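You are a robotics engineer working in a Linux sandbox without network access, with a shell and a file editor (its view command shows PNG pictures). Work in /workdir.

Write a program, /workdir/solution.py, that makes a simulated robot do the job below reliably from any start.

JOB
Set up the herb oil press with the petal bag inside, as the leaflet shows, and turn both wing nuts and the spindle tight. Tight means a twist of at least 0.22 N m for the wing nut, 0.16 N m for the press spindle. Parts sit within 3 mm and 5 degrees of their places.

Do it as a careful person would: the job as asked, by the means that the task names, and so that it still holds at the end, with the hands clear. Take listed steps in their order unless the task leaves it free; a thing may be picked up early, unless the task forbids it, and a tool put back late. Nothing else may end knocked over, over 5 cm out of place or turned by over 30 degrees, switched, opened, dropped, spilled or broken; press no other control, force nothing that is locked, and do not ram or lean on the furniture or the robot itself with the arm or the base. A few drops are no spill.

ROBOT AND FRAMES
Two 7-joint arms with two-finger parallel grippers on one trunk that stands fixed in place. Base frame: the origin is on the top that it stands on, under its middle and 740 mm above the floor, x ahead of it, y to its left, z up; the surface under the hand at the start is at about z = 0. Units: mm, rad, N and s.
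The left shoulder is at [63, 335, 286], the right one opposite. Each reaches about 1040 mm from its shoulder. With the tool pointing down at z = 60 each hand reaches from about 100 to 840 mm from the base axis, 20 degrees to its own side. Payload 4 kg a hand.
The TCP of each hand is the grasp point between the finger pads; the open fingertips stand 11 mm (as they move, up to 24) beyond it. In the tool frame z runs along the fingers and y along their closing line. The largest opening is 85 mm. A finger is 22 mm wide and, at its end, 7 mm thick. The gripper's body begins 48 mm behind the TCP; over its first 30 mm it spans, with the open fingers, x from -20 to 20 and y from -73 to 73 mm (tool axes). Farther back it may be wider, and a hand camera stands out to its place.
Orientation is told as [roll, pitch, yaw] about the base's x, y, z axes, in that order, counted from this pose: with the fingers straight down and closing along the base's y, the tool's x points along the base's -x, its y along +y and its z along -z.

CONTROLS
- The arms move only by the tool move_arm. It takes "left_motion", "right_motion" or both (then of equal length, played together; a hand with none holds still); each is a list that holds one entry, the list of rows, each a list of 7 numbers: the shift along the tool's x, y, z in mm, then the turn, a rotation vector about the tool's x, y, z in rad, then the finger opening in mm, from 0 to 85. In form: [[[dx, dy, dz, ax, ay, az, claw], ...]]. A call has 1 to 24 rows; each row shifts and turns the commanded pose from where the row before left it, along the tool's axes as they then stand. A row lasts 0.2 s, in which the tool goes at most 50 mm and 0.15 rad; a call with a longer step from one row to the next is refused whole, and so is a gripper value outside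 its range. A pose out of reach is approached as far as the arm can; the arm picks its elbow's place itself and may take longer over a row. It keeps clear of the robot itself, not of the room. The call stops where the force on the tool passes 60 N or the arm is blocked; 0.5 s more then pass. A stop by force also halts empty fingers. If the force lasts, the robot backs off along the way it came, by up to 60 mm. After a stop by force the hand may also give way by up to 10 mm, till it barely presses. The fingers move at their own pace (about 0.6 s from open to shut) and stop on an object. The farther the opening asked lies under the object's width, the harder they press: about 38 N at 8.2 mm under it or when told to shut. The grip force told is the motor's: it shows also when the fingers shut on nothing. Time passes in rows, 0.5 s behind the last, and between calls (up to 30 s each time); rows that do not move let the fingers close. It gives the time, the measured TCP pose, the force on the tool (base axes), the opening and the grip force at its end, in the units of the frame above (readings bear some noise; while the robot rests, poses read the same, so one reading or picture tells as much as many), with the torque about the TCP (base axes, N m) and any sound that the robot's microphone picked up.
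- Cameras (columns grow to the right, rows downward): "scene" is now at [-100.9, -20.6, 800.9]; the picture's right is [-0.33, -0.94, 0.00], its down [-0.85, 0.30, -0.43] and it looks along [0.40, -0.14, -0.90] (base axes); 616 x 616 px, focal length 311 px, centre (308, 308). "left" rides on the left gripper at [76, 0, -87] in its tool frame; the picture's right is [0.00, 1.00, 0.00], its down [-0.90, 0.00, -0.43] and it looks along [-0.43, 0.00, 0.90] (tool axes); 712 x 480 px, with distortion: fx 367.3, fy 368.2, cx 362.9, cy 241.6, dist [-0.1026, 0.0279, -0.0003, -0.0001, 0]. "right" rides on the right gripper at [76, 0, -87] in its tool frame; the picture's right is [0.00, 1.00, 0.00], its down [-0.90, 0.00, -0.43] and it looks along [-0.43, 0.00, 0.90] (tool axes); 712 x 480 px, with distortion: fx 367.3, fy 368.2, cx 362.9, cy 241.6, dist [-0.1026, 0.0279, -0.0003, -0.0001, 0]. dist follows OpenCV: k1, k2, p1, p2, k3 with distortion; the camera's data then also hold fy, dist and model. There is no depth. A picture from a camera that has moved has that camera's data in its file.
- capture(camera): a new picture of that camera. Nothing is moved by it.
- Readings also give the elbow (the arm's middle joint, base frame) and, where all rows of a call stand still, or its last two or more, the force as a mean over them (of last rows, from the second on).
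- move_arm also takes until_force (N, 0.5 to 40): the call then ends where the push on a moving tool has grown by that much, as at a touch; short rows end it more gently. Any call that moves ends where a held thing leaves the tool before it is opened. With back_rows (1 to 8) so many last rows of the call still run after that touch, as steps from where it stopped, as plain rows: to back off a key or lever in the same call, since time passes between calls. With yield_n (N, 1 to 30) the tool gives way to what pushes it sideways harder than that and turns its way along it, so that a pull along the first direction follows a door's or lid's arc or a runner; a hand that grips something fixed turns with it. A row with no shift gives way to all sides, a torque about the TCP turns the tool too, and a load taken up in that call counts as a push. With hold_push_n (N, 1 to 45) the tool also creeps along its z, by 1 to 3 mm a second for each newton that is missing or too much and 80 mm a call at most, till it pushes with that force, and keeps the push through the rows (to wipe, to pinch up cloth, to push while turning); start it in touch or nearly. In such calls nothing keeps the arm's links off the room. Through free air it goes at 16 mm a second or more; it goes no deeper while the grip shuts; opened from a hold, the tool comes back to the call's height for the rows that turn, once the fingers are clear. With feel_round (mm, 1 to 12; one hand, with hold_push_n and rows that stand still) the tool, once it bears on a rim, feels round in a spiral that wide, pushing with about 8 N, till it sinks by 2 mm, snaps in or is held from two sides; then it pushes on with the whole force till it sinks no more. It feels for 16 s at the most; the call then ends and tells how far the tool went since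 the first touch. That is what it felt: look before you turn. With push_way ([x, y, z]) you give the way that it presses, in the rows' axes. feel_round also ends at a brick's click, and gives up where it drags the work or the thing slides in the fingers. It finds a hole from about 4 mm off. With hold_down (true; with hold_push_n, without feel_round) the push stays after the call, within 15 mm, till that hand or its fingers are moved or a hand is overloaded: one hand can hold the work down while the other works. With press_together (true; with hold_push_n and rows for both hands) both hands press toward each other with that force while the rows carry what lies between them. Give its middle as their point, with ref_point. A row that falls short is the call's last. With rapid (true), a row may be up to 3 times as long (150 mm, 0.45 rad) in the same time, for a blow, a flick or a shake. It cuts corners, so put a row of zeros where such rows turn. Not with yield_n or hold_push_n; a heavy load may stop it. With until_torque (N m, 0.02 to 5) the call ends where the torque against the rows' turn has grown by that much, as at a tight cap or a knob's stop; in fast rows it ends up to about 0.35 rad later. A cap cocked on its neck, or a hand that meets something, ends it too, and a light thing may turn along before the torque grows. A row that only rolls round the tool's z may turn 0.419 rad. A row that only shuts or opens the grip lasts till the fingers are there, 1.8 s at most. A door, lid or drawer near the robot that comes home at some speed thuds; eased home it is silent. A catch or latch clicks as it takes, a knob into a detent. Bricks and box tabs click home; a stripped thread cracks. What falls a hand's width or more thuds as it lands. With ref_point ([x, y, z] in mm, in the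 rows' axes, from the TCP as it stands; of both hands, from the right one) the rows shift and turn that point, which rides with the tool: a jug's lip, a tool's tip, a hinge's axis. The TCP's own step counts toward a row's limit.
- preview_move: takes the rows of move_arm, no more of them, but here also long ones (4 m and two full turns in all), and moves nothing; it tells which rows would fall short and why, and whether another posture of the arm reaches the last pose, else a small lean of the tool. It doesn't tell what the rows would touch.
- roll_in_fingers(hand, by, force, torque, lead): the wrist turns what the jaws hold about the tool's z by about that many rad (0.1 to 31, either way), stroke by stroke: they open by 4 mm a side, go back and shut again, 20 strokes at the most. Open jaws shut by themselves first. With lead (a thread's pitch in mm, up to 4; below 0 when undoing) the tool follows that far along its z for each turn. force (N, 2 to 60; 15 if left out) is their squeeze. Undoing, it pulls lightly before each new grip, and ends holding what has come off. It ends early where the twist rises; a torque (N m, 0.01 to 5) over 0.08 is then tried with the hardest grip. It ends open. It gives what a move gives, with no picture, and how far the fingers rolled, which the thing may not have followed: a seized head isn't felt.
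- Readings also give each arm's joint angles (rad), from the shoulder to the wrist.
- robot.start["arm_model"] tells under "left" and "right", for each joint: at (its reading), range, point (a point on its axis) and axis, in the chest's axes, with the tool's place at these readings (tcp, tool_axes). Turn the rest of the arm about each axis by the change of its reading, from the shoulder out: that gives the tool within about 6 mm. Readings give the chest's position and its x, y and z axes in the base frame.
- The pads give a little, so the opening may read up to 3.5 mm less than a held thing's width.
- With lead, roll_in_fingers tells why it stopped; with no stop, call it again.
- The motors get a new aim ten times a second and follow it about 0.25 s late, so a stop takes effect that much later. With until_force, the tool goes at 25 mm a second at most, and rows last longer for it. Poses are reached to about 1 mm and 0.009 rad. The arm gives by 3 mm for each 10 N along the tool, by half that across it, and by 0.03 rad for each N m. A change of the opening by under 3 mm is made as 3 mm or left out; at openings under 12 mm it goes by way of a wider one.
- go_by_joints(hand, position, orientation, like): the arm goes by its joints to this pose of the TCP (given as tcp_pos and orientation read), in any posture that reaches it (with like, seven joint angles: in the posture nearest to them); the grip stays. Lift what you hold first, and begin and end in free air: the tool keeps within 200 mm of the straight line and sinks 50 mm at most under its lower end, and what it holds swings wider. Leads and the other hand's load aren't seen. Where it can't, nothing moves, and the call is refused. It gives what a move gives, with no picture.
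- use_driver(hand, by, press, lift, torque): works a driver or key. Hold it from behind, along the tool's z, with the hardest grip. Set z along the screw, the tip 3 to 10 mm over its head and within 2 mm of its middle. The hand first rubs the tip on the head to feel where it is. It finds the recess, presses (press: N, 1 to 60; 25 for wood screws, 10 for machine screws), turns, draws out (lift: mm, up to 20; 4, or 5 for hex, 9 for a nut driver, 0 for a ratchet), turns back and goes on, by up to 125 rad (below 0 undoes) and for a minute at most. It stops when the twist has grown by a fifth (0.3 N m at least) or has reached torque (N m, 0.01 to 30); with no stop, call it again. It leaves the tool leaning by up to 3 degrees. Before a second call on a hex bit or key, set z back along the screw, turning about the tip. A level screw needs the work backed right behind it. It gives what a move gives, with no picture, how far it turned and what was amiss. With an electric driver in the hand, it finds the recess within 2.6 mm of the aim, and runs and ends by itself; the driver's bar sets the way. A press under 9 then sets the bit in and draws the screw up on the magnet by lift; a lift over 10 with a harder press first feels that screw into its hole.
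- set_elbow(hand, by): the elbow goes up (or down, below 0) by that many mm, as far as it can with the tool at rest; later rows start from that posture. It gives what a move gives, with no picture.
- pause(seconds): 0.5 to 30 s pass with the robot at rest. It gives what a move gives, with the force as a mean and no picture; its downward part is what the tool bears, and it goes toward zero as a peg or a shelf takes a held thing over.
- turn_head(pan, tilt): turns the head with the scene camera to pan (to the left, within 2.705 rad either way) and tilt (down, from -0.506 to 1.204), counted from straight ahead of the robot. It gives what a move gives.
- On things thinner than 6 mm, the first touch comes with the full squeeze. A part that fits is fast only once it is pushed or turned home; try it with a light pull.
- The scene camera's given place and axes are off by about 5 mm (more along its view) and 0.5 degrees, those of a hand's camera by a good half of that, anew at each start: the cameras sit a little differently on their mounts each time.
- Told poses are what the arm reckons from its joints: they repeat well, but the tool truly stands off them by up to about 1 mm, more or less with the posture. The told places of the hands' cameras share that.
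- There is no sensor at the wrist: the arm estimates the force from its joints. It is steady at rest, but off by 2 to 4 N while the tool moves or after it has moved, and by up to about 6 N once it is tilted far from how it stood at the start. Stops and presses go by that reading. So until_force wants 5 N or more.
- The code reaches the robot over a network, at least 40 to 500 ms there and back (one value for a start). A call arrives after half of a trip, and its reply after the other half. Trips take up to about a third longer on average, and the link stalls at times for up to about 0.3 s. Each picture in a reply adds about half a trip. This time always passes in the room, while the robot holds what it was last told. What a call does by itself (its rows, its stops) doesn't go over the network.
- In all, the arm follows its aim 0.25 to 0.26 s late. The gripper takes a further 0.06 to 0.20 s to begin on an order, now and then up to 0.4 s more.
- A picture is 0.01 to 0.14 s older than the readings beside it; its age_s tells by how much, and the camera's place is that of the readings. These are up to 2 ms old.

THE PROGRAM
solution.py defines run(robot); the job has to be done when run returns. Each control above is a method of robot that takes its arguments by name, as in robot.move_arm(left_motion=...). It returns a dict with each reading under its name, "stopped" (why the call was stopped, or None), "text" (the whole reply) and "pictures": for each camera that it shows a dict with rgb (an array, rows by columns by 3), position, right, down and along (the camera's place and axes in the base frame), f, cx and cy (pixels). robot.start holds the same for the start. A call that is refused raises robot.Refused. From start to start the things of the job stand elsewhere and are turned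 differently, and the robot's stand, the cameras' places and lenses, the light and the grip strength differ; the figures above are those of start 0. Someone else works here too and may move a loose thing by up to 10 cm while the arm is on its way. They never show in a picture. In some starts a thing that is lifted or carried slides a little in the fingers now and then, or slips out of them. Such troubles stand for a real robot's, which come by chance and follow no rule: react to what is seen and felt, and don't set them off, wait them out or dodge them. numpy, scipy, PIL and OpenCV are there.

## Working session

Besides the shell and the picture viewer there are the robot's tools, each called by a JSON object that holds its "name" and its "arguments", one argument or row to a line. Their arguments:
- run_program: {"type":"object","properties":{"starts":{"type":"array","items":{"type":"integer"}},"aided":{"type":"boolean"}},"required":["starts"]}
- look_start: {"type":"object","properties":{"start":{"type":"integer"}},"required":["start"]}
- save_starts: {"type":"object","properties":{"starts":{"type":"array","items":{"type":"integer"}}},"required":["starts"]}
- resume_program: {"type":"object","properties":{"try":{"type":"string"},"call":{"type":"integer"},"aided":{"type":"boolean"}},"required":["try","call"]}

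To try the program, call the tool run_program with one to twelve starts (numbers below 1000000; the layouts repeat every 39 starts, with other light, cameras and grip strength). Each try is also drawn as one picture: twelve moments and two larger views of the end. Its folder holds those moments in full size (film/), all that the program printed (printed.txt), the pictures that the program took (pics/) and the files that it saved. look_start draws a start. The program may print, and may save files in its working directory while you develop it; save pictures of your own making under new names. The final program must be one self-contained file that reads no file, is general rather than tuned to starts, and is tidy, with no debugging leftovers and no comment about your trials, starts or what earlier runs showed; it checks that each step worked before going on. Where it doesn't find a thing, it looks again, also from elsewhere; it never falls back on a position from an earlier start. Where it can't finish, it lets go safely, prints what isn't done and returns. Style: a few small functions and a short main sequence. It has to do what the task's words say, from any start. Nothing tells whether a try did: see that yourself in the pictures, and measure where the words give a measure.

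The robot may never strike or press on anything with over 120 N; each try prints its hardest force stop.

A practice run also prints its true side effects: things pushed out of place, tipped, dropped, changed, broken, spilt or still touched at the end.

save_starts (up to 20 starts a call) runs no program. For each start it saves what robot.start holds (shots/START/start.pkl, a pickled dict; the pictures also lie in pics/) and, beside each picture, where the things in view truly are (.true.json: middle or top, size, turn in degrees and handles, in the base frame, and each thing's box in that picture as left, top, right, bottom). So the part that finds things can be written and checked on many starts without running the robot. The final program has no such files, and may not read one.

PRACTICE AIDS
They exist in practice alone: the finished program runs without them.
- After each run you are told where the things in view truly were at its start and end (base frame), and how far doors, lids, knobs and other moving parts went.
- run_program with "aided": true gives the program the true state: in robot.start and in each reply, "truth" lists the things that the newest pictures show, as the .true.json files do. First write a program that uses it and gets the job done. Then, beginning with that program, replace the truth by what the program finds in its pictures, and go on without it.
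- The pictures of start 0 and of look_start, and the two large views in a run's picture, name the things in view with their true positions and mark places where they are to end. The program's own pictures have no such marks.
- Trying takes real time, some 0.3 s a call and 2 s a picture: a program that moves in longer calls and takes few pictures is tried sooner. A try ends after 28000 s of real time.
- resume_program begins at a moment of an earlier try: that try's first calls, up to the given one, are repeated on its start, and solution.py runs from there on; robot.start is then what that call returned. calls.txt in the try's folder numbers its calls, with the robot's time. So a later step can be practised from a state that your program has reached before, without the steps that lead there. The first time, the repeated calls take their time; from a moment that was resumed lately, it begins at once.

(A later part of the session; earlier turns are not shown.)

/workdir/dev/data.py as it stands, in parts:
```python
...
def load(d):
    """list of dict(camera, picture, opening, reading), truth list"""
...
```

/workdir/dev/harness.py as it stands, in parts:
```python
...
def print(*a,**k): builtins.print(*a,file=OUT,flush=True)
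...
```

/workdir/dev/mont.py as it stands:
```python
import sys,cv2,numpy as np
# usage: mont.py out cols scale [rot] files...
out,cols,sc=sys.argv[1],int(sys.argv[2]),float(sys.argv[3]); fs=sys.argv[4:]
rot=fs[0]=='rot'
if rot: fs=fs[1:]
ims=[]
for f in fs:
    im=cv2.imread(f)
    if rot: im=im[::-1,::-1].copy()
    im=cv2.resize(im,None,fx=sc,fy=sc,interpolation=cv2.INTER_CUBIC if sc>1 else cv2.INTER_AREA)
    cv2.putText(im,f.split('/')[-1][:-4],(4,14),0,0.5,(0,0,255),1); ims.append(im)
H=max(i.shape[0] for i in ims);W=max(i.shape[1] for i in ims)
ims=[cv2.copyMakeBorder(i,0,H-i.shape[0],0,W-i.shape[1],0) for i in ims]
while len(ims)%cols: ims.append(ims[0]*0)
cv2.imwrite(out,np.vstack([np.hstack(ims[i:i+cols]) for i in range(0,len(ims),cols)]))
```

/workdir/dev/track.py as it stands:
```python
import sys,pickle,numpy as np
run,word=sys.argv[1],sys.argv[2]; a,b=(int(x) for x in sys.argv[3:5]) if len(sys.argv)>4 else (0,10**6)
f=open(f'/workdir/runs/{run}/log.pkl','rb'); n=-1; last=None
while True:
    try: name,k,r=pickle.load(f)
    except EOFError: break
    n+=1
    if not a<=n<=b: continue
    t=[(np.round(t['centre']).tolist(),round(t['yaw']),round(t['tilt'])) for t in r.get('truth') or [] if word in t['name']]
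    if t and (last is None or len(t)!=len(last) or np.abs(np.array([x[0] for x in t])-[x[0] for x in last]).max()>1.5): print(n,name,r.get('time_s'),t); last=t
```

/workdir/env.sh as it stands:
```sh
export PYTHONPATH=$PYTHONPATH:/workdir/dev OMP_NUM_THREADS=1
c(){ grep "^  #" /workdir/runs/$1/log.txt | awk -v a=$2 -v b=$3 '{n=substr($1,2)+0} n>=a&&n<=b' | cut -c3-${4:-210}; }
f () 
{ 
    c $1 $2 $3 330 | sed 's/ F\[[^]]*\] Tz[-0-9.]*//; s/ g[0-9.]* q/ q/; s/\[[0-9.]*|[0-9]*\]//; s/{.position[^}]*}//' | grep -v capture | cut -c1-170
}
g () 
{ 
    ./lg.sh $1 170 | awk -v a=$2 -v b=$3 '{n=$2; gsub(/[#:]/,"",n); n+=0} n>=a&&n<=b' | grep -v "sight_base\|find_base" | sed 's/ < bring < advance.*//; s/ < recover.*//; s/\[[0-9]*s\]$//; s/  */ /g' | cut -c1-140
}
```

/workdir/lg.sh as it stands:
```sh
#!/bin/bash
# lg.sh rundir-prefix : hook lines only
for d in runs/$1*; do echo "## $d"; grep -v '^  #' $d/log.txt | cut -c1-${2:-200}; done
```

{"name": "run_program", "arguments": {
  "starts": [3001,3002,3003,3004,3005,3006,3007,3008,3009,3010,3011,3012],
  "aided": true
}}

```text
start 3001: the program ran to its end; ended at 1708 s after 707 calls; force stops 0; side effects: none; picture: runs/043_start3001/film.png
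truly, at the start (base frame, mm): press base middle [238.0, -148.0, 70.0], turned -90.0 degrees; drip dish middle [191.0, 106.0, 22.0], turned -97.0 degrees; perforated cylinder middle [213.0, 204.0, 41.0], turned -97.0 degrees; petal bag middle [364.0, 60.0, 27.0], turned 85.0 degrees; wooden piston middle [353.0, 175.0, 32.0], turned 13.0 degrees; crossbar middle [273.0, -508.0, 24.0], turned 0.0 degrees; spacer sleeve middle [290.0, -458.0, 34.0], turned -54.0 degrees; spacer sleeve middle [273.0, -353.0, 34.0], turned -90.0 degrees; wing nut middle [376.0, -454.0, 18.0], turned -162.0 degrees; wing nut middle [336.0, -330.0, 18.0], turned -2.0 degrees; press spindle middle [302.0, -407.0, 25.0], turned -118.0 degrees; press leaflet middle [528.0, -159.0, 133.0], turned -90.0 degrees; screw board middle [273.0, -428.0, 19.0], turned -90.0 degrees
truly, at the end (base frame, mm): press base middle [238.0, -148.0, 70.0], turned -90.0 degrees; drip dish middle [238.0, -149.0, 25.0], turned -50.0 degrees; perforated cylinder middle [238.0, -148.0, 48.0], turned -39.0 degrees; wooden piston middle [239.0, -148.0, 81.0], turned 3.0 degrees; crossbar middle [238.0, -147.0, 117.0], turned 90.0 degrees; spacer sleeve middle [237.0, -218.0, 85.0], turned 18.0 degrees; spacer sleeve middle [238.0, -78.0, 85.0], turned -32.0 degrees; wing nut middle [238.0, -78.0, 136.0], turned 58.0 degrees; wing nut middle [238.0, -218.0, 136.0], turned 131.0 degrees; press spindle middle [238.0, -147.0, 147.0], turned -32.0 degrees; desk fan plug middle [636.0, 560.0, 290.0], turned -90.0 degrees; desk fan cord middle [371.0, 603.0, 171.0]; press leaflet middle [528.0, -159.0, 133.0], turned -90.0 degrees
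The press is set up; both wing nuts and the spindle are tight.

start 3002: the program ran to its end; ended at 1866 s after 977 calls; force stops 0; side effects: none; picture: runs/043_start3002/film.png
truly, at the start (base frame, mm): press base middle [238.0, -48.0, 70.0], turned -90.0 degrees; drip dish middle [213.0, 192.0, 22.0], turned -90.0 degrees; perforated cylinder middle [223.0, 292.0, 41.0], turned -90.0 degrees; petal bag middle [350.0, 383.0, 23.0], turned -56.0 degrees; wooden piston middle [359.0, 149.0, 32.0], turned 67.0 degrees; crossbar middle [274.0, -409.0, 24.0], turned -2.0 degrees; spacer sleeve middle [304.0, -214.0, 34.0], turned -26.0 degrees; spacer sleeve middle [400.0, -226.0, 34.0], turned -54.0 degrees; wing nut middle [192.0, -326.0, 21.0], turned -2.0 degrees; wing nut middle [347.0, -218.0, 18.0], turned 94.0 degrees; press spindle middle [439.0, -331.0, 20.0], turned 36.0 degrees; press leaflet middle [528.0, -48.0, 133.0], turned -90.0 degrees; dish board middle [273.0, 232.0, 5.0], turned -90.0 degrees; screw board middle [277.0, -329.0, 19.0], turned -92.0 degrees
truly, at the end (base frame, mm): press base middle [238.0, -48.0, 70.0], turned -90.0 degrees; drip dish middle [238.0, -48.0, 25.0], turned -14.0 degrees; perforated cylinder middle [237.0, -49.0, 48.0], turned -132.0 degrees; wooden piston middle [238.0, -49.0, 81.0], turned 31.0 degrees; crossbar middle [238.0, -48.0, 117.0], turned 90.0 degrees; spacer sleeve middle [238.0, 21.0, 85.0], turned 16.0 degrees; spacer sleeve middle [237.0, -118.0, 85.0], turned -24.0 degrees; wing nut middle [238.0, -118.0, 136.0], turned -97.0 degrees; wing nut middle [238.0, 22.0, 136.0], turned -122.0 degrees; press spindle middle [238.0, -48.0, 147.0], turned 169.0 degrees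; desk fan plug middle [636.0, 660.0, 290.0], turned -90.0 degrees
The press is set up; both wing nuts and the spindle are tight.

start 3003: the program ran to its end; ended at 1085 s after 478 calls; force stops 0; side effects: none; picture: runs/043_start3003/film.png
truly, at the start (base frame, mm): press base middle [238.0, -148.0, 70.0], turned -90.0 degrees; drip dish middle [197.0, 63.0, 22.0], turned -84.0 degrees; perforated cylinder middle [364.0, 199.0, 41.0], turned 157.0 degrees; petal bag middle [303.0, 25.0, 27.0], turned -8.0 degrees; wooden piston middle [383.0, 110.0, 32.0], turned -11.0 degrees; crossbar middle [336.0, -549.0, 22.0], turned 23.0 degrees; spacer sleeve middle [195.0, -375.0, 34.0], turned -93.0 degrees; spacer sleeve middle [277.0, -459.0, 34.0], turned 50.0 degrees; wing nut middle [335.0, -354.0, 18.0], turned 34.0 degrees; press spindle middle [378.0, -450.0, 25.0], turned -95.0 degrees; press leaflet middle [528.0, -148.0, 133.0], turned -90.0 degrees; screw board middle [267.0, -453.0, 19.0], turned -93.0 degrees; dish board middle [252.0, 109.0, 5.0], turned -84.0 degrees
truly, at the end (base frame, mm): press base middle [238.0, -149.0, 70.0], turned -90.0 degrees; drip dish middle [239.0, -149.0, 25.0], turned -69.0 degrees; perforated cylinder middle [239.0, -150.0, 48.0], turned 96.0 degrees; petal bag middle [238.0, -149.0, 40.0], turned -39.0 degrees; wooden piston middle [239.0, -150.0, 81.0], turned -24.0 degrees; crossbar middle [237.0, -148.0, 117.0], turned 90.0 degrees; spacer sleeve middle [239.0, -79.0, 85.0], turned -138.0 degrees; spacer sleeve middle [238.0, -219.0, 85.0], turned 103.0 degrees; wing nut middle [238.0, -219.0, 136.0], turned -92.0 degrees; wing nut middle [238.0, -79.0, 136.0], turned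 164.0 degrees; press spindle middle [237.0, -148.0, 147.0], turned 12.0 degrees; desk fan plug middle [636.0, 560.0, 290.0], turned -90.0 degrees; desk fan cord middle [371.0, 603.0, 171.0]; press leaflet middle [528.0, -148.0, 133.0], turned -90.0 degrees
The press is set up; both wing nuts and the spindle are tight.

start 3004: the program ran to its end; ended at 1275 s after 604 calls; force stops 0; side effects: none; picture: runs/043_start3004/film.png
truly, at the start (base frame, mm): press base middle [238.0, 2.0, 70.0], turned -90.0 degrees; drip dish middle [198.0, 254.0, 22.0], turned -92.0 degrees; perforated cylinder middle [371.0, 385.0, 41.0], turned -10.0 degrees; petal bag middle [426.0, 286.0, 23.0], turned -108.0 degrees; wooden piston middle [342.0, 188.0, 32.0], turned 10.0 degrees; crossbar middle [344.0, -394.0, 21.0], turned -23.0 degrees; spacer sleeve middle [311.0, -119.0, 9.0], turned -180.0 degrees; spacer sleeve middle [260.0, -283.0, 34.0], turned 25.0 degrees; wing nut middle [188.0, -278.0, 21.0], turned 0.0 degrees; wing nut middle [290.0, -319.0, 18.0], turned 179.0 degrees; press spindle middle [388.0, -285.0, 20.0], turned -91.0 degrees; screw board middle [273.0, -278.0, 19.0], turned -90.0 degrees; press leaflet middle [525.0, -1.0, 133.0], turned -89.0 degrees; dish board middle [259.0, 291.0, 5.0], turned -92.0 degrees
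truly, at the end (base frame, mm): press base middle [238.0, 2.0, 70.0], turned -90.0 degrees; drip dish middle [239.0, 2.0, 25.0], turned -46.0 degrees; perforated cylinder middle [239.0, 1.0, 48.0], turned -89.0 degrees; wooden piston middle [238.0, 1.0, 81.0], turned -20.0 degrees; crossbar middle [237.0, 2.0, 117.0], turned 90.0 degrees; spacer sleeve middle [239.0, 72.0, 85.0], turned -101.0 degrees; spacer sleeve middle [238.0, -68.0, 85.0], turned 65.0 degrees; wing nut middle [238.0, -68.0, 136.0], turned -66.0 degrees; wing nut middle [238.0, 72.0, 136.0], turned -153.0 degrees; press spindle middle [237.0, 2.0, 147.0], turned -94.0 degrees; desk fan plug middle [636.0, 710.0, 290.0], turned -90.0 degrees
The press is set up; both wing nuts and the spindle are tight.

start 3005: the program ran to its end; ended at 1738 s after 828 calls; force stops 0; side effects: none; picture: runs/043_start3005/film.png
truly, at the start (base frame, mm): press base middle [238.0, -148.0, 70.0], turned -90.0 degrees; drip dish middle [190.0, 104.0, 22.0], turned -94.0 degrees; perforated cylinder middle [208.0, 203.0, 41.0], turned -94.0 degrees; petal bag middle [403.0, 159.0, 23.0], turned 47.0 degrees; wooden piston middle [367.0, 266.0, 29.0], turned -151.0 degrees; crossbar middle [273.0, -508.0, 24.0], turned 0.0 degrees; spacer sleeve middle [387.0, -513.0, 34.0], turned -85.0 degrees; spacer sleeve middle [398.0, -393.0, 34.0], turned 104.0 degrees; wing nut middle [188.0, -428.0, 21.0], turned 0.0 degrees; wing nut middle [382.0, -451.0, 18.0], turned -30.0 degrees; press spindle middle [357.0, -297.0, 21.0], turned 96.0 degrees; screw board middle [273.0, -428.0, 19.0], turned -90.0 degrees; press leaflet middle [528.0, -212.0, 133.0], turned -89.0 degrees; dish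 board middle [253.0, 140.0, 5.0], turned -94.0 degrees
truly, at the end (base frame, mm): press base middle [238.0, -148.0, 70.0], turned -90.0 degrees; drip dish middle [239.0, -149.0, 25.0], turned -6.0 degrees; perforated cylinder middle [238.0, -149.0, 48.0], turned 108.0 degrees; wooden piston middle [238.0, -149.0, 81.0], turned 176.0 degrees; crossbar middle [239.0, -148.0, 117.0], turned 90.0 degrees; spacer sleeve middle [238.0, -218.0, 85.0], turned -31.0 degrees; spacer sleeve middle [239.0, -78.0, 85.0], turned 169.0 degrees; wing nut middle [238.0, -218.0, 136.0], turned -77.0 degrees; wing nut middle [238.0, -78.0, 136.0], turned -65.0 degrees; press spindle middle [239.0, -148.0, 147.0], turned -42.0 degrees; desk fan plug middle [636.0, 560.0, 290.0], turned -90.0 degrees; press leaflet middle [530.0, -212.0, 133.0], turned -89.0 degrees; desk fan cord middle [371.0, 603.0, 171.0]
The press is set up; both wing nuts and the spindle are tight.

start 3006: the program ran to its end; ended at 1228 s after 618 calls; force stops 0; side effects: none; picture: runs/043_start3006/film.png
truly, at the start (base frame, mm): press base middle [238.0, -48.0, 70.0], turned -90.0 degrees; drip dish middle [205.0, 197.0, 22.0], turned -92.0 degrees; perforated cylinder middle [218.0, 297.0, 41.0], turned -92.0 degrees; petal bag middle [332.0, 213.0, 27.0], turned -65.0 degrees; wooden piston middle [343.0, 338.0, 32.0], turned 107.0 degrees; crossbar middle [273.0, -408.0, 24.0], turned 0.0 degrees; spacer sleeve middle [310.0, -263.0, 34.0], turned 118.0 degrees; spacer sleeve middle [339.0, -336.0, 34.0], turned -107.0 degrees; wing nut middle [188.0, -328.0, 21.0], turned 0.0 degrees; wing nut middle [338.0, -454.0, 11.0], turned 173.0 degrees; press spindle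 middle [420.0, -327.0, 21.0], turned -52.0 degrees; press leaflet middle [533.0, -27.0, 133.0], turned -90.0 degrees; screw board middle [273.0, -328.0, 19.0], turned -90.0 degrees; dish board middle [266.0, 235.0, 5.0], turned -92.0 degrees
truly, at the end (base frame, mm): press base middle [238.0, -48.0, 70.0], turned -90.0 degrees; drip dish middle [239.0, -47.0, 25.0], turned -18.0 degrees; perforated cylinder middle [239.0, -48.0, 48.0], turned -137.0 degrees; wooden piston middle [240.0, -49.0, 81.0], turned 48.0 degrees; crossbar middle [239.0, -48.0, 117.0], turned 90.0 degrees; spacer sleeve middle [238.0, 21.0, 85.0], turned 163.0 degrees; spacer sleeve middle [238.0, -118.0, 85.0], turned -62.0 degrees; wing nut middle [238.0, -118.0, 136.0], turned -76.0 degrees; wing nut middle [238.0, 22.0, 136.0], turned 7.0 degrees; press spindle middle [239.0, -48.0, 147.0], turned -23.0 degrees; desk fan plug middle [636.0, 660.0, 290.0], turned -90.0 degrees
The press is set up; both wing nuts and the spindle are tight.

start 3007: the program ran to its end; ended at 1665 s after 850 calls; force stops 0; side effects: none; picture: runs/043_start3007/film.png
truly, at the start (base frame, mm): press base middle [238.0, -148.0, 70.0], turned -90.0 degrees; drip dish middle [209.0, 107.0, 22.0], turned -82.0 degrees; perforated cylinder middle [377.0, 260.0, 41.0], turned 104.0 degrees; petal bag middle [350.0, 143.0, 27.0], turned -111.0 degrees; wooden piston middle [296.0, 215.0, 32.0], turned -78.0 degrees; crossbar middle [273.0, -508.0, 24.0], turned 0.0 degrees; spacer sleeve middle [287.0, -580.0, 9.0], turned 0.0 degrees; spacer sleeve middle [451.0, -411.0, 9.0], turned -93.0 degrees; wing nut middle [281.0, -451.0, 18.0], turned 33.0 degrees; press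 spindle middle [384.0, -371.0, 25.0], turned -104.0 degrees; press leaflet middle [533.0, -165.0, 133.0], turned -89.0 degrees; dish board middle [263.0, 155.0, 5.0], turned -82.0 degrees; screw board middle [273.0, -428.0, 19.0], turned -90.0 degrees
truly, at the end (base frame, mm): press base middle [238.0, -148.0, 70.0], turned -90.0 degrees; drip dish middle [239.0, -147.0, 25.0], turned -22.0 degrees; perforated cylinder middle [238.0, -147.0, 48.0], turned 41.0 degrees; wooden piston middle [237.0, -146.0, 81.0], turned 106.0 degrees; crossbar middle [238.0, -148.0, 117.0], turned 90.0 degrees; spacer sleeve middle [238.0, -218.0, 85.0], turned -123.0 degrees; spacer sleeve middle [238.0, -78.0, 85.0], turned -53.0 degrees; wing nut middle [238.0, -218.0, 136.0], turned -86.0 degrees; wing nut middle [238.0, -78.0, 136.0], turned 17.0 degrees; press spindle middle [238.0, -148.0, 147.0], turned -149.0 degrees; desk fan plug middle [636.0, 560.0, 290.0], turned -90.0 degrees; desk fan cord middle [371.0, 603.0, 171.0]; press leaflet middle [533.0, -165.0, 133.0], turned -89.0 degrees
The press is set up; both wing nuts and the spindle are tight.

start 3008: the program ran to its end; ended at 1208 s after 599 calls; force stops 0; side effects: none; picture: runs/043_start3008/film.png
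truly, at the start (base frame, mm): press base middle [238.0, -148.0, 70.0], turned -90.0 degrees; drip dish middle [189.0, 99.0, 22.0], turned -88.0 degrees; perforated cylinder middle [195.0, 199.0, 41.0], turned -88.0 degrees; petal bag middle [325.0, 176.0, 27.0], turned -84.0 degrees; wooden piston middle [339.0, 251.0, 32.0], turned 149.0 degrees; crossbar middle [392.0, -443.0, 16.0], turned 89.0 degrees; spacer sleeve middle [197.0, -346.0, 34.0], turned -92.0 degrees; spacer sleeve middle [308.0, -402.0, 34.0], turned -127.0 degrees; wing nut middle [322.0, -548.0, 18.0], turned -27.0 degrees; wing nut middle [332.0, -454.0, 18.0], turned -23.0 degrees; press spindle middle [295.0, -279.0, 20.0], turned 130.0 degrees; press leaflet middle [521.0, -44.0, 133.0], turned -90.0 degrees; dish board middle [247.0, 141.0, 5.0], turned -88.0 degrees; screw board middle [269.0, -424.0, 19.0], turned -92.0 degrees
truly, at the end (base frame, mm): press base middle [238.0, -148.0, 70.0], turned -90.0 degrees; drip dish middle [239.0, -148.0, 25.0], turned -30.0 degrees; perforated cylinder middle [239.0, -147.0, 48.0], turned -2.0 degrees; wooden piston middle [239.0, -146.0, 81.0], turned 89.0 degrees; crossbar middle [238.0, -148.0, 117.0], turned 90.0 degrees; spacer sleeve middle [239.0, -78.0, 85.0], turned -147.0 degrees; spacer sleeve middle [238.0, -218.0, 85.0], turned -89.0 degrees; wing nut middle [238.0, -78.0, 136.0], turned -155.0 degrees; wing nut middle [238.0, -218.0, 136.0], turned -170.0 degrees; press spindle middle [238.0, -148.0, 147.0], turned 165.0 degrees; desk fan plug middle [636.0, 560.0, 290.0], turned -90.0 degrees; desk fan cord middle [371.0, 603.0, 171.0]
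The press is set up; both wing nuts and the spindle are tight.

start 3009: the program ran to its end; ended at 1183 s after 592 calls; force stops 0; side effects: none; picture: runs/043_start3009/film.png
truly, at the start (base frame, mm): press base middle [238.0, -148.0, 70.0], turned -90.0 degrees; drip dish middle [191.0, 113.0, 22.0], turned -100.0 degrees; perforated cylinder middle [219.0, 210.0, 41.0], turned -100.0 degrees; petal bag middle [307.0, 82.0, 27.0], turned -100.0 degrees; wooden piston middle [383.0, 226.0, 32.0], turned -123.0 degrees; crossbar middle [273.0, -508.0, 24.0], turned 0.0 degrees; spacer sleeve middle [356.0, -452.0, 34.0], turned -35.0 degrees; spacer sleeve middle [273.0, -353.0, 34.0], turned -90.0 degrees; wing nut middle [266.0, -457.0, 18.0], turned 46.0 degrees; wing nut middle [418.0, -456.0, 9.0], turned -8.0 degrees; press spindle middle [420.0, -386.0, 21.0], turned 77.0 degrees; press leaflet middle [526.0, -53.0, 133.0], turned -89.0 degrees; screw board middle [273.0, -428.0, 19.0], turned -90.0 degrees; dish board middle [257.0, 142.0, 5.0], turned -100.0 degrees
truly, at the end (base frame, mm): press base middle [238.0, -148.0, 70.0], turned -91.0 degrees; drip dish middle [238.0, -147.0, 25.0], turned -58.0 degrees; perforated cylinder middle [237.0, -147.0, 48.0], turned -43.0 degrees; wooden piston middle [237.0, -146.0, 81.0], turned -180.0 degrees; crossbar middle [237.0, -147.0, 117.0], turned 89.0 degrees; spacer sleeve middle [237.0, -219.0, 85.0], turned 19.0 degrees; spacer sleeve middle [238.0, -78.0, 85.0], turned -31.0 degrees; wing nut middle [237.0, -218.0, 136.0], turned 30.0 degrees; wing nut middle [239.0, -78.0, 136.0], turned 24.0 degrees; press spindle middle [237.0, -147.0, 147.0], turned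 -3.0 degrees; desk fan plug middle [636.0, 560.0, 290.0], turned -90.0 degrees; desk fan cord middle [371.0, 603.0, 171.0]
The press is set up; both wing nuts and the spindle are tight.

start 3010: the program ran to its end; ended at 1077 s after 519 calls; force stops 0; side effects: none; picture: runs/043_start3010/film.png
truly, at the start (base frame, mm): press base middle [238.0, -48.0, 70.0], turned -90.0 degrees; drip dish middle [212.0, 199.0, 22.0], turned -87.0 degrees; perforated cylinder middle [218.0, 299.0, 41.0], turned -87.0 degrees; petal bag middle [392.0, 306.0, 27.0], turned -173.0 degrees; wooden piston middle [375.0, 116.0, 30.0], turned -31.0 degrees; crossbar middle [273.0, -408.0, 24.0], turned 0.0 degrees; spacer sleeve middle [370.0, -219.0, 34.0], turned -112.0 degrees; spacer sleeve middle [386.0, -364.0, 34.0], turned -167.0 degrees; wing nut middle [397.0, -330.0, 18.0], turned 1.0 degrees; wing nut middle [397.0, -265.0, 18.0], turned -36.0 degrees; press spindle middle [322.0, -230.0, 25.0], turned -17.0 degrees; press leaflet middle [528.0, -48.0, 133.0], turned -90.0 degrees; screw board middle [273.0, -328.0, 19.0], turned -90.0 degrees
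truly, at the end (base frame, mm): press base middle [238.0, -48.0, 70.0], turned -90.0 degrees; drip dish middle [238.0, -48.0, 25.0], turned -28.0 degrees; perforated cylinder middle [238.0, -49.0, 48.0], turned -87.0 degrees; wooden piston middle [237.0, -48.0, 81.0], turned -40.0 degrees; crossbar middle [238.0, -48.0, 117.0], turned 90.0 degrees; spacer sleeve middle [238.0, 21.0, 85.0], turned -62.0 degrees; spacer sleeve middle [238.0, -118.0, 85.0], turned -112.0 degrees; wing nut middle [238.0, -118.0, 136.0], turned -23.0 degrees; wing nut middle [238.0, 22.0, 136.0], turned -6.0 degrees; press spindle middle [238.0, -48.0, 147.0], turned 112.0 degrees; desk fan plug middle [636.0, 660.0, 290.0], turned -90.0 degrees
The press is set up; both wing nuts and the spindle are tight.

start 3011: the program ran to its end; ended at 1435 s after 616 calls; force stops 0; side effects: none; picture: runs/043_start3011/film.png
truly, at the start (base frame, mm): press base middle [238.0, -148.0, 70.0], turned -90.0 degrees; drip dish middle [184.0, 115.0, 22.0], turned -94.0 degrees; perforated cylinder middle [201.0, 214.0, 41.0], turned -94.0 degrees; petal bag middle [336.0, 86.0, 27.0], turned 123.0 degrees; wooden piston middle [319.0, 258.0, 32.0], turned -24.0 degrees; crossbar middle [273.0, -508.0, 24.0], turned 0.0 degrees; spacer sleeve middle [324.0, -448.0, 34.0], turned -94.0 degrees; spacer sleeve middle [305.0, -577.0, 9.0], turned -2.0 degrees; wing nut middle [253.0, -460.0, 18.0], turned -111.0 degrees; press spindle middle [423.0, -296.0, 24.0], turned -2.0 degrees; press leaflet middle [528.0, -148.0, 133.0], turned -90.0 degrees; screw board middle [273.0, -428.0, 19.0], turned -90.0 degrees
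truly, at the end (base frame, mm): press base middle [238.0, -148.0, 70.0], turned -90.0 degrees; drip dish middle [238.0, -148.0, 25.0], turned -51.0 degrees; perforated cylinder middle [238.0, -147.0, 48.0], turned -141.0 degrees; wooden piston middle [239.0, -147.0, 81.0], turned -80.0 degrees; crossbar middle [238.0, -147.0, 117.0], turned 90.0 degrees; spacer sleeve middle [238.0, -218.0, 85.0], turned -39.0 degrees; spacer sleeve middle [238.0, -79.0, 85.0], turned 91.0 degrees; wing nut middle [238.0, -218.0, 136.0], turned -92.0 degrees; wing nut middle [238.0, -78.0, 136.0], turned 136.0 degrees; press spindle middle [238.0, -147.0, 147.0], turned 177.0 degrees; desk fan plug middle [636.0, 560.0, 290.0], turned -90.0 degrees; desk fan cord middle [371.0, 603.0, 171.0]; press leaflet middle [528.0, -148.0, 133.0], turned -90.0 degrees
The press is set up; both wing nuts and the spindle are tight.

start 3012: the program ran to its end; ended at 1760 s after 850 calls; force stops 0; side effects: none; picture: runs/043_start3012/film.png
truly, at the start (base frame, mm): press base middle [238.0, 52.0, 70.0], turned -90.0 degrees; drip dish middle [216.0, 303.0, 22.0], turned -89.0 degrees; perforated cylinder middle [354.0, 366.0, 41.0], turned 85.0 degrees; petal bag middle [305.0, 449.0, 27.0], turned -72.0 degrees; wooden piston middle [416.0, 458.0, 30.0], turned 48.0 degrees; crossbar middle [276.0, -310.0, 24.0], turned 4.0 degrees; spacer sleeve middle [398.0, -277.0, 34.0], turned -135.0 degrees; spacer sleeve middle [315.0, -380.0, 9.0], turned 14.0 degrees; wing nut middle [186.0, -235.0, 21.0], turned 4.0 degrees; wing nut middle [298.0, -262.0, 18.0], turned -158.0 degrees; press spindle middle [349.0, -148.0, 25.0], turned -170.0 degrees; press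 leaflet middle [528.0, 52.0, 133.0], turned -90.0 degrees; screw board middle [271.0, -230.0, 19.0], turned -86.0 degrees; dish board middle [275.0, 344.0, 5.0], turned -89.0 degrees
truly, at the end (base frame, mm): press base middle [238.0, 52.0, 70.0], turned -90.0 degrees; drip dish middle [238.0, 52.0, 25.0], turned -46.0 degrees; perforated cylinder middle [239.0, 52.0, 48.0], turned 6.0 degrees; wooden piston middle [239.0, 52.0, 81.0], turned -1.0 degrees; crossbar middle [239.0, 51.0, 117.0], turned 90.0 degrees; spacer sleeve middle [237.0, -18.0, 85.0], turned -83.0 degrees; spacer sleeve middle [239.0, 122.0, 85.0], turned -118.0 degrees; wing nut middle [239.0, 122.0, 136.0], turned 124.0 degrees; wing nut middle [238.0, -18.0, 136.0], turned -180.0 degrees; press spindle middle [239.0, 51.0, 147.0], turned -150.0 degrees
The press is set up; both wing nuts and the spindle are tight.
```

```bash
cd /workdir && . ./env.sh; ./lg.sh 043 130 | grep "^##\|TROUBLE\|plan_push\|found_in" | sed 's/stopped in row [0-9]* ([a-z]* hand): //; s/; the comm.*//; s/ < bring.*//; s/ < advance.*//' | cut -c1-120; cat > dev/margins.py <<'E'
import sys,glob,pickle,numpy as np
for d in sorted(glob.glob(f'/workdir/runs/{sys.argv[1]}*')):
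    f=open(d+'/log.pkl','rb'); first={}; last={}; far={}
    while True:
        try: name,k,r=pickle.load(f)
        except EOFError: break
        for t in r.get('truth') or []:
            first.setdefault(t['name'],t); last[t['name']]=t
            far[t['name']]=max(far.get(t['name'],0),np.linalg.norm(np.subtract(t['centre'],first[t['name']]['centre'])))
    b=np.array(last['press base']['centre'][:2])
    print(d[-9:],' '.join(f"{n.split()[-1][:4]} {np.linalg.norm(np.array(last[n]['centre'][:2])-b):.1f}/{last[n]['tilt']:.0f}" for n in ('drip dish','perforated cylinder','petal bag','wooden piston','crossbar','press spindle') if n in last),'| moved',' '.join(f"{n.split()[0][:4]}{n.split()[1][0]} {far[n]:.0f}" for n in ('press base','screw board','dish board','press leaflet') if n in far))
E
python dev/margins.py 043
```

```text
## runs/043_start3001
TROUBLE #376: the right arm did not get through: the held thing left the tool
TROUBLE #458: the nut has slipped out of the fingers @ sink < lower < set_down
TROUBLE #603: the right arm did not get through: the held thing left the tool
## runs/043_start3002
TROUBLE #122: something is in the way of the bag @ pick
TROUBLE #191: something is in the way of the bag @ pick
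TROUBLE #261: something is in the way of the bag @ pick
TROUBLE #333: something is in the way of the bag @ pick
TROUBLE #663: the right arm did not get through: the held thing left the tool
TROUBLE #747: the left arm did not get through: the held thing left the tool
## runs/043_start3003
## runs/043_start3004
TROUBLE #241: the left arm did not get through: the held thing left the tool
TROUBLE #418: the right arm did not get through: the held thing left the tool
## runs/043_start3005
TROUBLE #65: the right arm did not get through: the held thing left the tool
TROUBLE #164: the left arm did not get through: the held thing left the tool
TROUBLE #292: the left arm did not get through: the held thing left the tool
TROUBLE #422: the right arm did not get through: the held thing left the tool
TROUBLE #590: the right arm did not get through: the held thing left the tool
## runs/043_start3006
TROUBLE #343: the fingers did not get the nut @ pick
TROUBLE #399: the right arm did not get through: the held thing left the tool
## runs/043_start3007
TROUBLE #149: the left arm did not get through: the held thing left the tool
TROUBLE #208: the right arm did not get through: the held thing left the tool
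TROUBLE #380: the right arm did not get through: the held thing left the tool
TROUBLE #502: the right arm did not get through: the held thing left the tool
## runs/043_start3008
plan_push #342 nut 0 ('right', array([ 343.9, -535.4,   37.2]), np.float64(0.0), array([-0.7, -0.7,  0. ])) [1s]
TROUBLE #411: the fingers did not get the nut @ pick
## runs/043_start3009
## runs/043_start3010
## runs/043_start3011
TROUBLE #546: the right arm did not get through: the held thing left the tool
## runs/043_start3012
TROUBLE #79: the cylinder is not where it was @ inspect
TROUBLE #132: the left arm did not get through: the held thing left the tool
TROUBLE #419: the right arm did not get through: the held thing left the tool
TROUBLE #478: the right arm did not get through: the held thing left the tool
start3001 dish 1.0/0 cyli 0.0/0 bag 1.0/0 pist 1.0/0 cros 1.0/0 spin 1.0/0 | moved presb 0 screb 0 dishb 1 presl 0
start3002 dish 0.0/0 cyli 1.4/0 bag 1.0/0 pist 1.0/0 cros 0.0/0 spin 0.0/0 | moved presb 0 screb 0 dishb 4 presl 0
start3003 dish 1.0/0 cyli 1.4/0 bag 0.0/0 pist 1.4/0 cros 1.4/0 spin 1.4/0 | moved presb 1 screb 1 dishb 0 presl 0
start3004 dish 1.0/0 cyli 1.4/0 bag 1.0/0 pist 1.0/0 cros 1.0/0 spin 1.0/0 | moved presb 0 screb 1 dishb 0 presl 0
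start3005 dish 1.4/0 cyli 1.0/180 bag 0.0/0 pist 1.0/0 cros 1.0/0 spin 1.0/0 | moved presb 0 screb 1 dishb 0 presl 2
start3006 dish 1.4/0 cyli 1.0/0 bag 1.4/0 pist 2.2/0 cros 1.0/0 spin 1.0/0 | moved presb 0 screb 1 dishb 0 presl 0
start3007 dish 1.4/0 cyli 1.0/0 bag 0.0/0 pist 2.2/0 cros 0.0/0 spin 0.0/0 | moved presb 0 screb 1 dishb 0 presl 0
start3008 dish 1.0/0 cyli 1.4/0 bag 0.0/0 pist 2.2/0 cros 0.0/0 spin 0.0/0 | moved presb 0 screb 6 dishb 0 presl 0
start3009 dish 1.0/0 cyli 1.4/0 bag 0.0/0 pist 2.2/0 cros 1.4/0 spin 1.4/0 | moved presb 1 screb 1 dishb 0 presl 0
start3010 dish 0.0/0 cyli 1.0/0 bag 1.0/0 pist 1.0/0 cros 0.0/0 spin 0.0/0 | moved presb 0 screb 0 dishb 0 presl 0
start3011 dish 0.0/0 cyli 1.0/0 bag 1.0/0 pist 1.4/0 cros 1.0/0 spin 1.0/0 | moved presb 0 screb 0 dishb 1 presl 0
start3012 dish 0.0/0 cyli 1.0/0 bag 2.0/0 pist 1.0/0 cros 1.4/0 spin 1.4/0 | moved presb 0 screb 1 dishb 0 presl 0
```

```bash
cd /workdir && . ./env.sh; sed -n 196,225p src/01_shapes.py; for d in runs/043_*; do grep -v '^  #' $d/log.txt | awk -v d=${d:14} '/^next_move/{m=$3" "$4" "$6" "$7" "$9} /^(pick|check_grasp)/{p=$1} /TROUBLE.*(left the tool|slipped)/{match($0,/row [0-9]+/); print d,$2,m,"after",p,substr($0,RSTART,RLENGTH)} /^next_move/{p="-"}'; done
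```

```text
POST_X, POST_TOP, SHOULDER_TOP, BOARD_TOP, HOLDER_TOP = 70, 140, 61, 9, 28
HOLDER = pose((85, 40, BOARD_TOP))
WING = [(7, 1.3), (20.6, 9.2), (20.6, 20.6), (17.8, 22.4), (13.6, 22.4), (7, 11.2)]
SHAPES = {
    "base": [block(179.8, 119.6, 0, 10.3, colour="green"), rod(50.7, 10.3, 16, bore=45.9),
             *(rod(radius, low, high, x) for x in (-POST_X, POST_X)
               for radius, low, high in ((9, 10.3, SHOULDER_TOP), (3.95, SHOULDER_TOP, 137), (3, 137, POST_TOP)))],
    "dish": [rod(45, 0, 26, bore=42, colour="white"), rod(42, 0, 3.5, colour="white"),
             rod(23, 3.5, 10, colour="white")],
    "cylinder": [rod(28.9, 0, 63.8, bore=25.9, colour="dark")],
    "bag": [Cushion(23, 36.4, 4.2, "yellow")],
    "piston": [rod(22.5, 0, 2.5), rod(25, 2.5, 10, colour="brown"), rod(10, 10, 46, colour="brown")],
    "sleeve": [rod(8.9, 0, 49.7, bore=4.2, colour="dark")],
    "crossbar": [block(171.9, 29.8, 0, 13.9, colour="green"), rod(6.4, 0, 13.9),
                 *(rod(4.6, 0, 13.9, x) for x in (-POST_X, POST_X))],
    "nut": [rod(8.7, 0, 11.6, bore=3.9, colour="yellow"), *(upright(WING, 4.6, yaw, "yellow") for yaw in (0, np.pi))],
    "spindle": [rod(5.4, 0, 56), rod(10, 56, 65.5, colour="dark"), rod(21.9, 65.5, 81, colour="dark")],
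    "board": [block(270, 240, 0, BOARD_TOP, colour="board")],
    "holder": [rod(16, 0, HOLDER_TOP, bore=6.8)],
    "pegs": [*(rod(3.5, BOARD_TOP, 23, x, 75) for x in (-75, 0)),
             *(block(10, 60, BOARD_TOP, 17, x, -80) for x in (-40, 40))],
    "column": [rod(55, 0, 330)],
    "idle arm": [rod(120, 150, 770, 20), block(400, 110, 640, 830, 200), rod(85, 430, 830, 410)],
    "leaflet": [upright([(-96.5, 0), (96.5, 0), (0, 265)], 420)],
}


class Thing:
    """A solid model at a pose."""

3001 #376: nut stand right w41.5/57.5 44>45 after pick row 7
3001 #458: nut stand right w41.5/57.5 42>52 after check_grasp 
3001 #603: spindle stand right w45/61 33>45 after check_grasp row 1
3002 #663: nut stand right w41.5/57.5 42>52 after - row 3
3002 #747: nut stand left w41.5/57.5 45>45 after - row 3
3004 #241: sleeve fit left w18/34 0>0 after pick row 6
3004 #418: nut stand right w41.5/57.5 47>45 after - row 4
3005 #65: dish fit right w4.5/20.5 0>0 after - row 4
3005 #164: cylinder fit left w58/74 15>15 after pick row 5
3005 #292: piston fit left w20/36 9>8 after pick row 6
3005 #422: crossbar fit right w30/46 8>8 after - row 4
3005 #590: nut stand right w41.5/57.5 44>45 after pick row 14
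3006 #399: nut shift right w41.5/57.5 21>8 after - row 4
3007 #149: piston fit left w20/36 0>0 after pick row 4
3007 #208: piston shift right w20/36 8>15 after - row 4
3007 #380: sleeve shift right w18/34 19>19 after - row 4
3007 #502: crossbar fit right w30/46 8>8 after pick row 5
3011 #546: spindle fit right w45/61 0>0 after - row 4
3012 #132: cylinder fit left w58/74 8>8 after pick row 9
3012 #419: nut fit right w18/34 23>23 after pick row 6
3012 #478: nut stand right w41.5/57.5 45>45 after pick row 1
```

```bash
cd /workdir && . ./env.sh && g 043_start3002 110 420 | grep -v "^look_again"; g 043_start3008 330 470;  g 043_start3006 325 345
```

```text
confirm #110 [238. -49. 48.] err[ 0.1 -0.3 -0. ] t0/0 local [ 0.6 -0.3 0. ] 
carry_out #110 ==== cylinder done t=190.5 real=239 
next_move #110 bag stand 23 left w45/61 tilt 62>45 to [450. 334. -0.] 
inspect #117 bag [350. 383. 23.] err[ 0.4 -0.1 -0.3] t80/78 moved 1.2 sup 0.72 
next_move #117 bag stand 21 left w45/61 tilt 57>45 to [450. 334. -0.] 
TROUBLE #122: something is in the way of the bag @ pick
next_move #177 bag stand 23 left w45/61 tilt 55>45 to [450. 334. -0.] 
inspect #186 bag [350. 383. 23.] err[ 0.5 -0.4 0.1] t80/78 moved 0.6 sup 0.73 
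next_move #186 bag stand 23 left w45/61 tilt 57>45 to [450. 334. -0.] 
TROUBLE #191: something is in the way of the bag @ pick
next_move #248 bag stand 26 left w45/61 tilt 57>45 to [450. 334. -0.] 
inspect #256 bag [350. 383. 23.] err[ 0.4 -0.4 -0. ] t80/78 moved 0.1 sup 0.71 
next_move #256 bag stand 24 left w45/61 tilt 57>45 to [450. 334. -0.] 
TROUBLE #261: something is in the way of the bag @ pick
next_move #317 bag stand 28 left w45/61 tilt 57>45 to [450. 334. -0.] 
inspect #327 bag [351. 382. 23.] err[ 1. -0.8 0.2] t81/78 moved 0.9 sup 0.73 
next_move #327 bag stand 27 left w45/61 tilt 56>45 to [450. 334. -0.] 
TROUBLE #333: something is in the way of the bag @ pick
next_move #388 bag shift 28 left w45/61 tilt 16>8 to [344. 235. 32.] 
inspect #401 bag [351. 383. 23.] err[ 0.7 -0.4 0. ] t81/78 moved 0.5 sup 0.72 
next_move #401 bag shift 28 left w45/61 tilt 17>8 to [369. 260. 32.] 
pick #408 op 46.1 [350. 382. 67.] err[-1.1 -0.3 0.4] t83/78 
check_grasp #413 [361. 244. 62.] err[1.8 0.8 1. ] t90/86 sup 0.74 SLID [ 0. -0. -0.] [0. 0. 0.] 
lower #417 calls 4 off [-0.3 -0.2 1.1] F[-1.3 -0.6 1.6] [360. 244. 33.] err[1.7 1.8 1.2] t90/86 
next_move #419 bag stand 27 left w45/61 tilt 45>45 to [450. 304. -0.] 
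inspect #336 nut [ 322. -557. 9.] err[0.4 0. 0.2] t126/127 moved 12.0 sup 0.89 
next_move #336 none 
next_move #336 none 
inspect #342 nut [ 322. -557. 10.] err[ 0.2 -0.1 0.5] t127/127 moved 0.4 sup 0.88 
plan_push #342 nut 0 ('right', array([ 343.9, -535.4, 37.2]), np.float64(0.0), array([-0.7, -0.7, 0. ])) 
look_again #369 spi[ 296 -278 18] nut[ 293 -587 7] 
next_move #369 nut shift 34 right w41.5/57.5 tilt 8>23 to [ 444. -528. 9.] 
inspect #375 nut [ 293. -587. 9.] err[0.8 0.4 0.6] t120/121 moved 1.9 sup 0.85 
next_move #375 nut shift 33 right w41.5/57.5 tilt 7>23 to [ 444. -448. 9.] 
pick #384 op 42.0 [ 292. -587. 54.] err[0.4 0. 0.6] t119/119 
check_grasp #388 [ 450. -458. 39.] err[ 0.1 0.6 -0.5] t90/90 sup 0.80 SLID [0. 0. 0.] [ 0. 0. -0.] 
lower #393 calls 5 off [-1. -0.3 1.8] F[-0.1 1.1 1.4] [ 449. -458. 11.] err[0.1 0.7 0.5] t90/90 
next_move #395 nut stand 20 right w41.5/57.5 tilt 45>45 to [ 450. -338. 0.] 
inspect #401 nut [ 452. -457. 10.] err[0.8 0. 0.8] t89/90 moved 3.1 sup 0.84 
next_move #401 nut stand 23 right w41.5/57.5 tilt 37>52 to [ 450. -338. 0.] 
TROUBLE #411: the fingers did not get the nut @ pick
look_again #442 spi[ 296 -278 18] nut[ 452 -457 10] 
next_move #442 nut stand 23 right w41.5/57.5 tilt 35>53 to [ 450. -338. 0.] 
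inspect #446 nut [ 454. -455. 9.] err[ 0.7 0.9 -0.2] t93/90 moved 2.9 sup 0.84 
next_move #446 nut stand 27 right w41.5/57.5 tilt 40>52 to [ 450. -338. 0.] 
pick #456 op 41.7 [ 452. -454. 51.] err[ 0.2 -0.1 -0.7] t92/90 
check_grasp #461 [ 451. -339. 40.] err[ 0.7 -1.1 -0.7] t0/2 sup 0.85 SLID [1.5 0. 0.5] [ 0. -0. 0.] 
lower #467 calls 6 off [-0. 0.5 -0.7] F[-0.3 -1.3 4.2] [ 450. -337. 11.] err[-0. -0.5 -1.5] t0/0 
next_move #469 nut fit 6 right w18/34 tilt 0>0 to [239. -78. 132.] 
lower #326 calls 4 off [0.4 0.5 0.2] F[ 0.2 -1.1 0.6] [ 451. -447. 9.] err[-1.5 0.5 -0.1] t90/90 
next_move #328 nut stand 22 right w41.5/57.5 tilt 45>45 to [ 360. -148. 0.] 
inspect #335 nut [ 454. -447. 8.] err[-0.2 0.8 -0.9] t88/90 moved 3.4 sup 0.85 
next_move #335 nut stand 26 right w41.5/57.5 tilt 30>60 to [ 360. -148. 0.] 
TROUBLE #343: the fingers did not get the nut @ pick
```

```bash
cd /workdir && . ./env.sh && c 043_start3002 118 124 240; c 043_start3002 189 191 240; python dev/track.py 043_start3002 "dish board" 0 420;  python dev/track.py 043_start3002 "bag" 0 420; cat dev/pics.sh; g 043_start3005 150 260 | grep cyl
```

```text
#118 t207.5 l 9  p[333.0,358.3,100.8] o[0.546,-0.101,0.246] F[-1.3,-0.2,2.4] Tz-0.02 op61.0/61.2 g0.1 q[0.3,0.5,-0.2,2.3,0.8,0.9,1.7]   [6.1|281]
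#119 t211.3 l 16  p[337.5,325.0,54.6] o[0.501,0.913,-1.224] F[-2.8,-1.8,2.2] Tz-0.13 op61.0/61.2 g0.1 q[0.6,1.0,-0.4,2.2,1.1,1.3,2.6]   [2.8|284]
#120 capture left  [0.9]
#121 t212.9 l 4  p[327.0,341.3,44.1] o[0.984,0.656,-0.972] F[-3.8,-10.9,20.0] Tz0.45 op61.0/61.7 g0.1 q[1.0,1.1,-0.1,2.4,1.3,1.0,1.8]   [1.5|287]
#122 t213.8 l 6 {'until_force': 8} p[326.3,341.8,44.6] o[0.965,0.656,-0.977] F[-2.7,-2.1,7.1] Tz-0.2 op61.0/61.9 g0.4 q[1.0,1.1,-0.1,2.4,1.3,1.0,1.8] stopped in row 2 (left hand): the force on the tool changed by as much as was asked; the
#123 t215.2 l 1  p[326.6,342.7,45.7] o[0.97,0.658,-0.974] F[-0.4,-1.2,7.1] Tz-0.23 op69.9/70.8 g0.1 q[1.0,1.1,-0.1,2.4,1.3,1.0,1.8]   [1.0|289]
#124 t216.4 l 3  p[305.0,307.7,63.5] o[0.976,0.654,-0.976] F[-1.5,-1.7,3.5] Tz-0.26 op69.9/70.8 g0.0 q[1.1,1.0,-0.1,2.4,1.1,1.1,2.0]   [0.8|289]
#189 capture left  [1.0]
#190 t323.6 l 4  p[327.0,339.0,45.9] o[1.021,0.658,-0.929] F[-8.8,-14.7,26.0] Tz0.55 op61.0/61.7 g0.0 q[1.0,1.1,-0.1,2.4,1.3,1.0,1.8]   [1.5|390]
#191 t324.6 l 7 {'until_force': 8} p[326.5,339.1,46.3] o[1.009,0.661,-0.932] F[-2.6,-1.9,4.9] Tz-0.07 op61.0/61.9 g0.9 q[1.0,1.1,-0.1,2.4,1.3,1.0,1.9] stopped in row 2 (left hand): the force on the tool changed by as much as was asked; th
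0 start 0.0 [([273.0, 232.0, 5.0], -90, 0)]
260 move_arm 446.5 [([276.0, 235.0, 4.0], -91, 0)]
0 start 0.0 [([350.0, 383.0, 23.0], -56, 78)]
408 move_arm 719.2 [([351.0, 382.0, 67.0], -54, 78)]
410 move_arm 723.2 [([352.0, 367.0, 63.0], 31, 88)]
411 move_arm 725.4 [([351.0, 312.0, 58.0], 119, 94)]
412 move_arm 727.2 [([359.0, 243.0, 61.0], 137, 86)]
415 move_arm 730.1 [([358.0, 243.0, 35.0], 138, 86)]
417 move_arm 732.2 [([358.0, 242.0, 32.0], 137, 86)]
418 move_arm 733.1 [([358.0, 246.0, 32.0], 125, 78)]
#!/bin/bash
# pics.sh RUN cols scale call... : montage of the pictures of these capture calls -> v/a.png
d=runs/$1; c=$2; s=$3; shift 3; fs=""
for n in "$@"; do k=$(awk -v n=$n '$4=="capture"{i++} $1==n{print i}' $d/calls.txt); fs="$fs $d/pics/$(ls $d/pics | grep png | grep -v '^000_' | sort -n | sed -n ${k}p)"; done
python dev/mont.py v/a.png $c $s $fs
inspect #154 cylinder [208. 203. 42.] err[0.3 0.4 0.6] t0/0 moved 0.4 sup 0.84 
next_move #154 cylinder fit 5 left w58/74 tilt 15>15 to [ 239. -147. 16.] 
next_move #206 cylinder fit 15 right w58/74 tilt 69>30 to [ 238. -148. 16.] 
inspect #211 cylinder [ 406. -284. 33.] err[0.9 0. 0.1] t83/83 moved 1.4 sup 0.75 
next_move #211 cylinder fit 13 right w58/74 tilt 68>30 to [ 238. -148. 16.] 
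carry_out #229 ==== cylinder done t=460.1 real=541 
```

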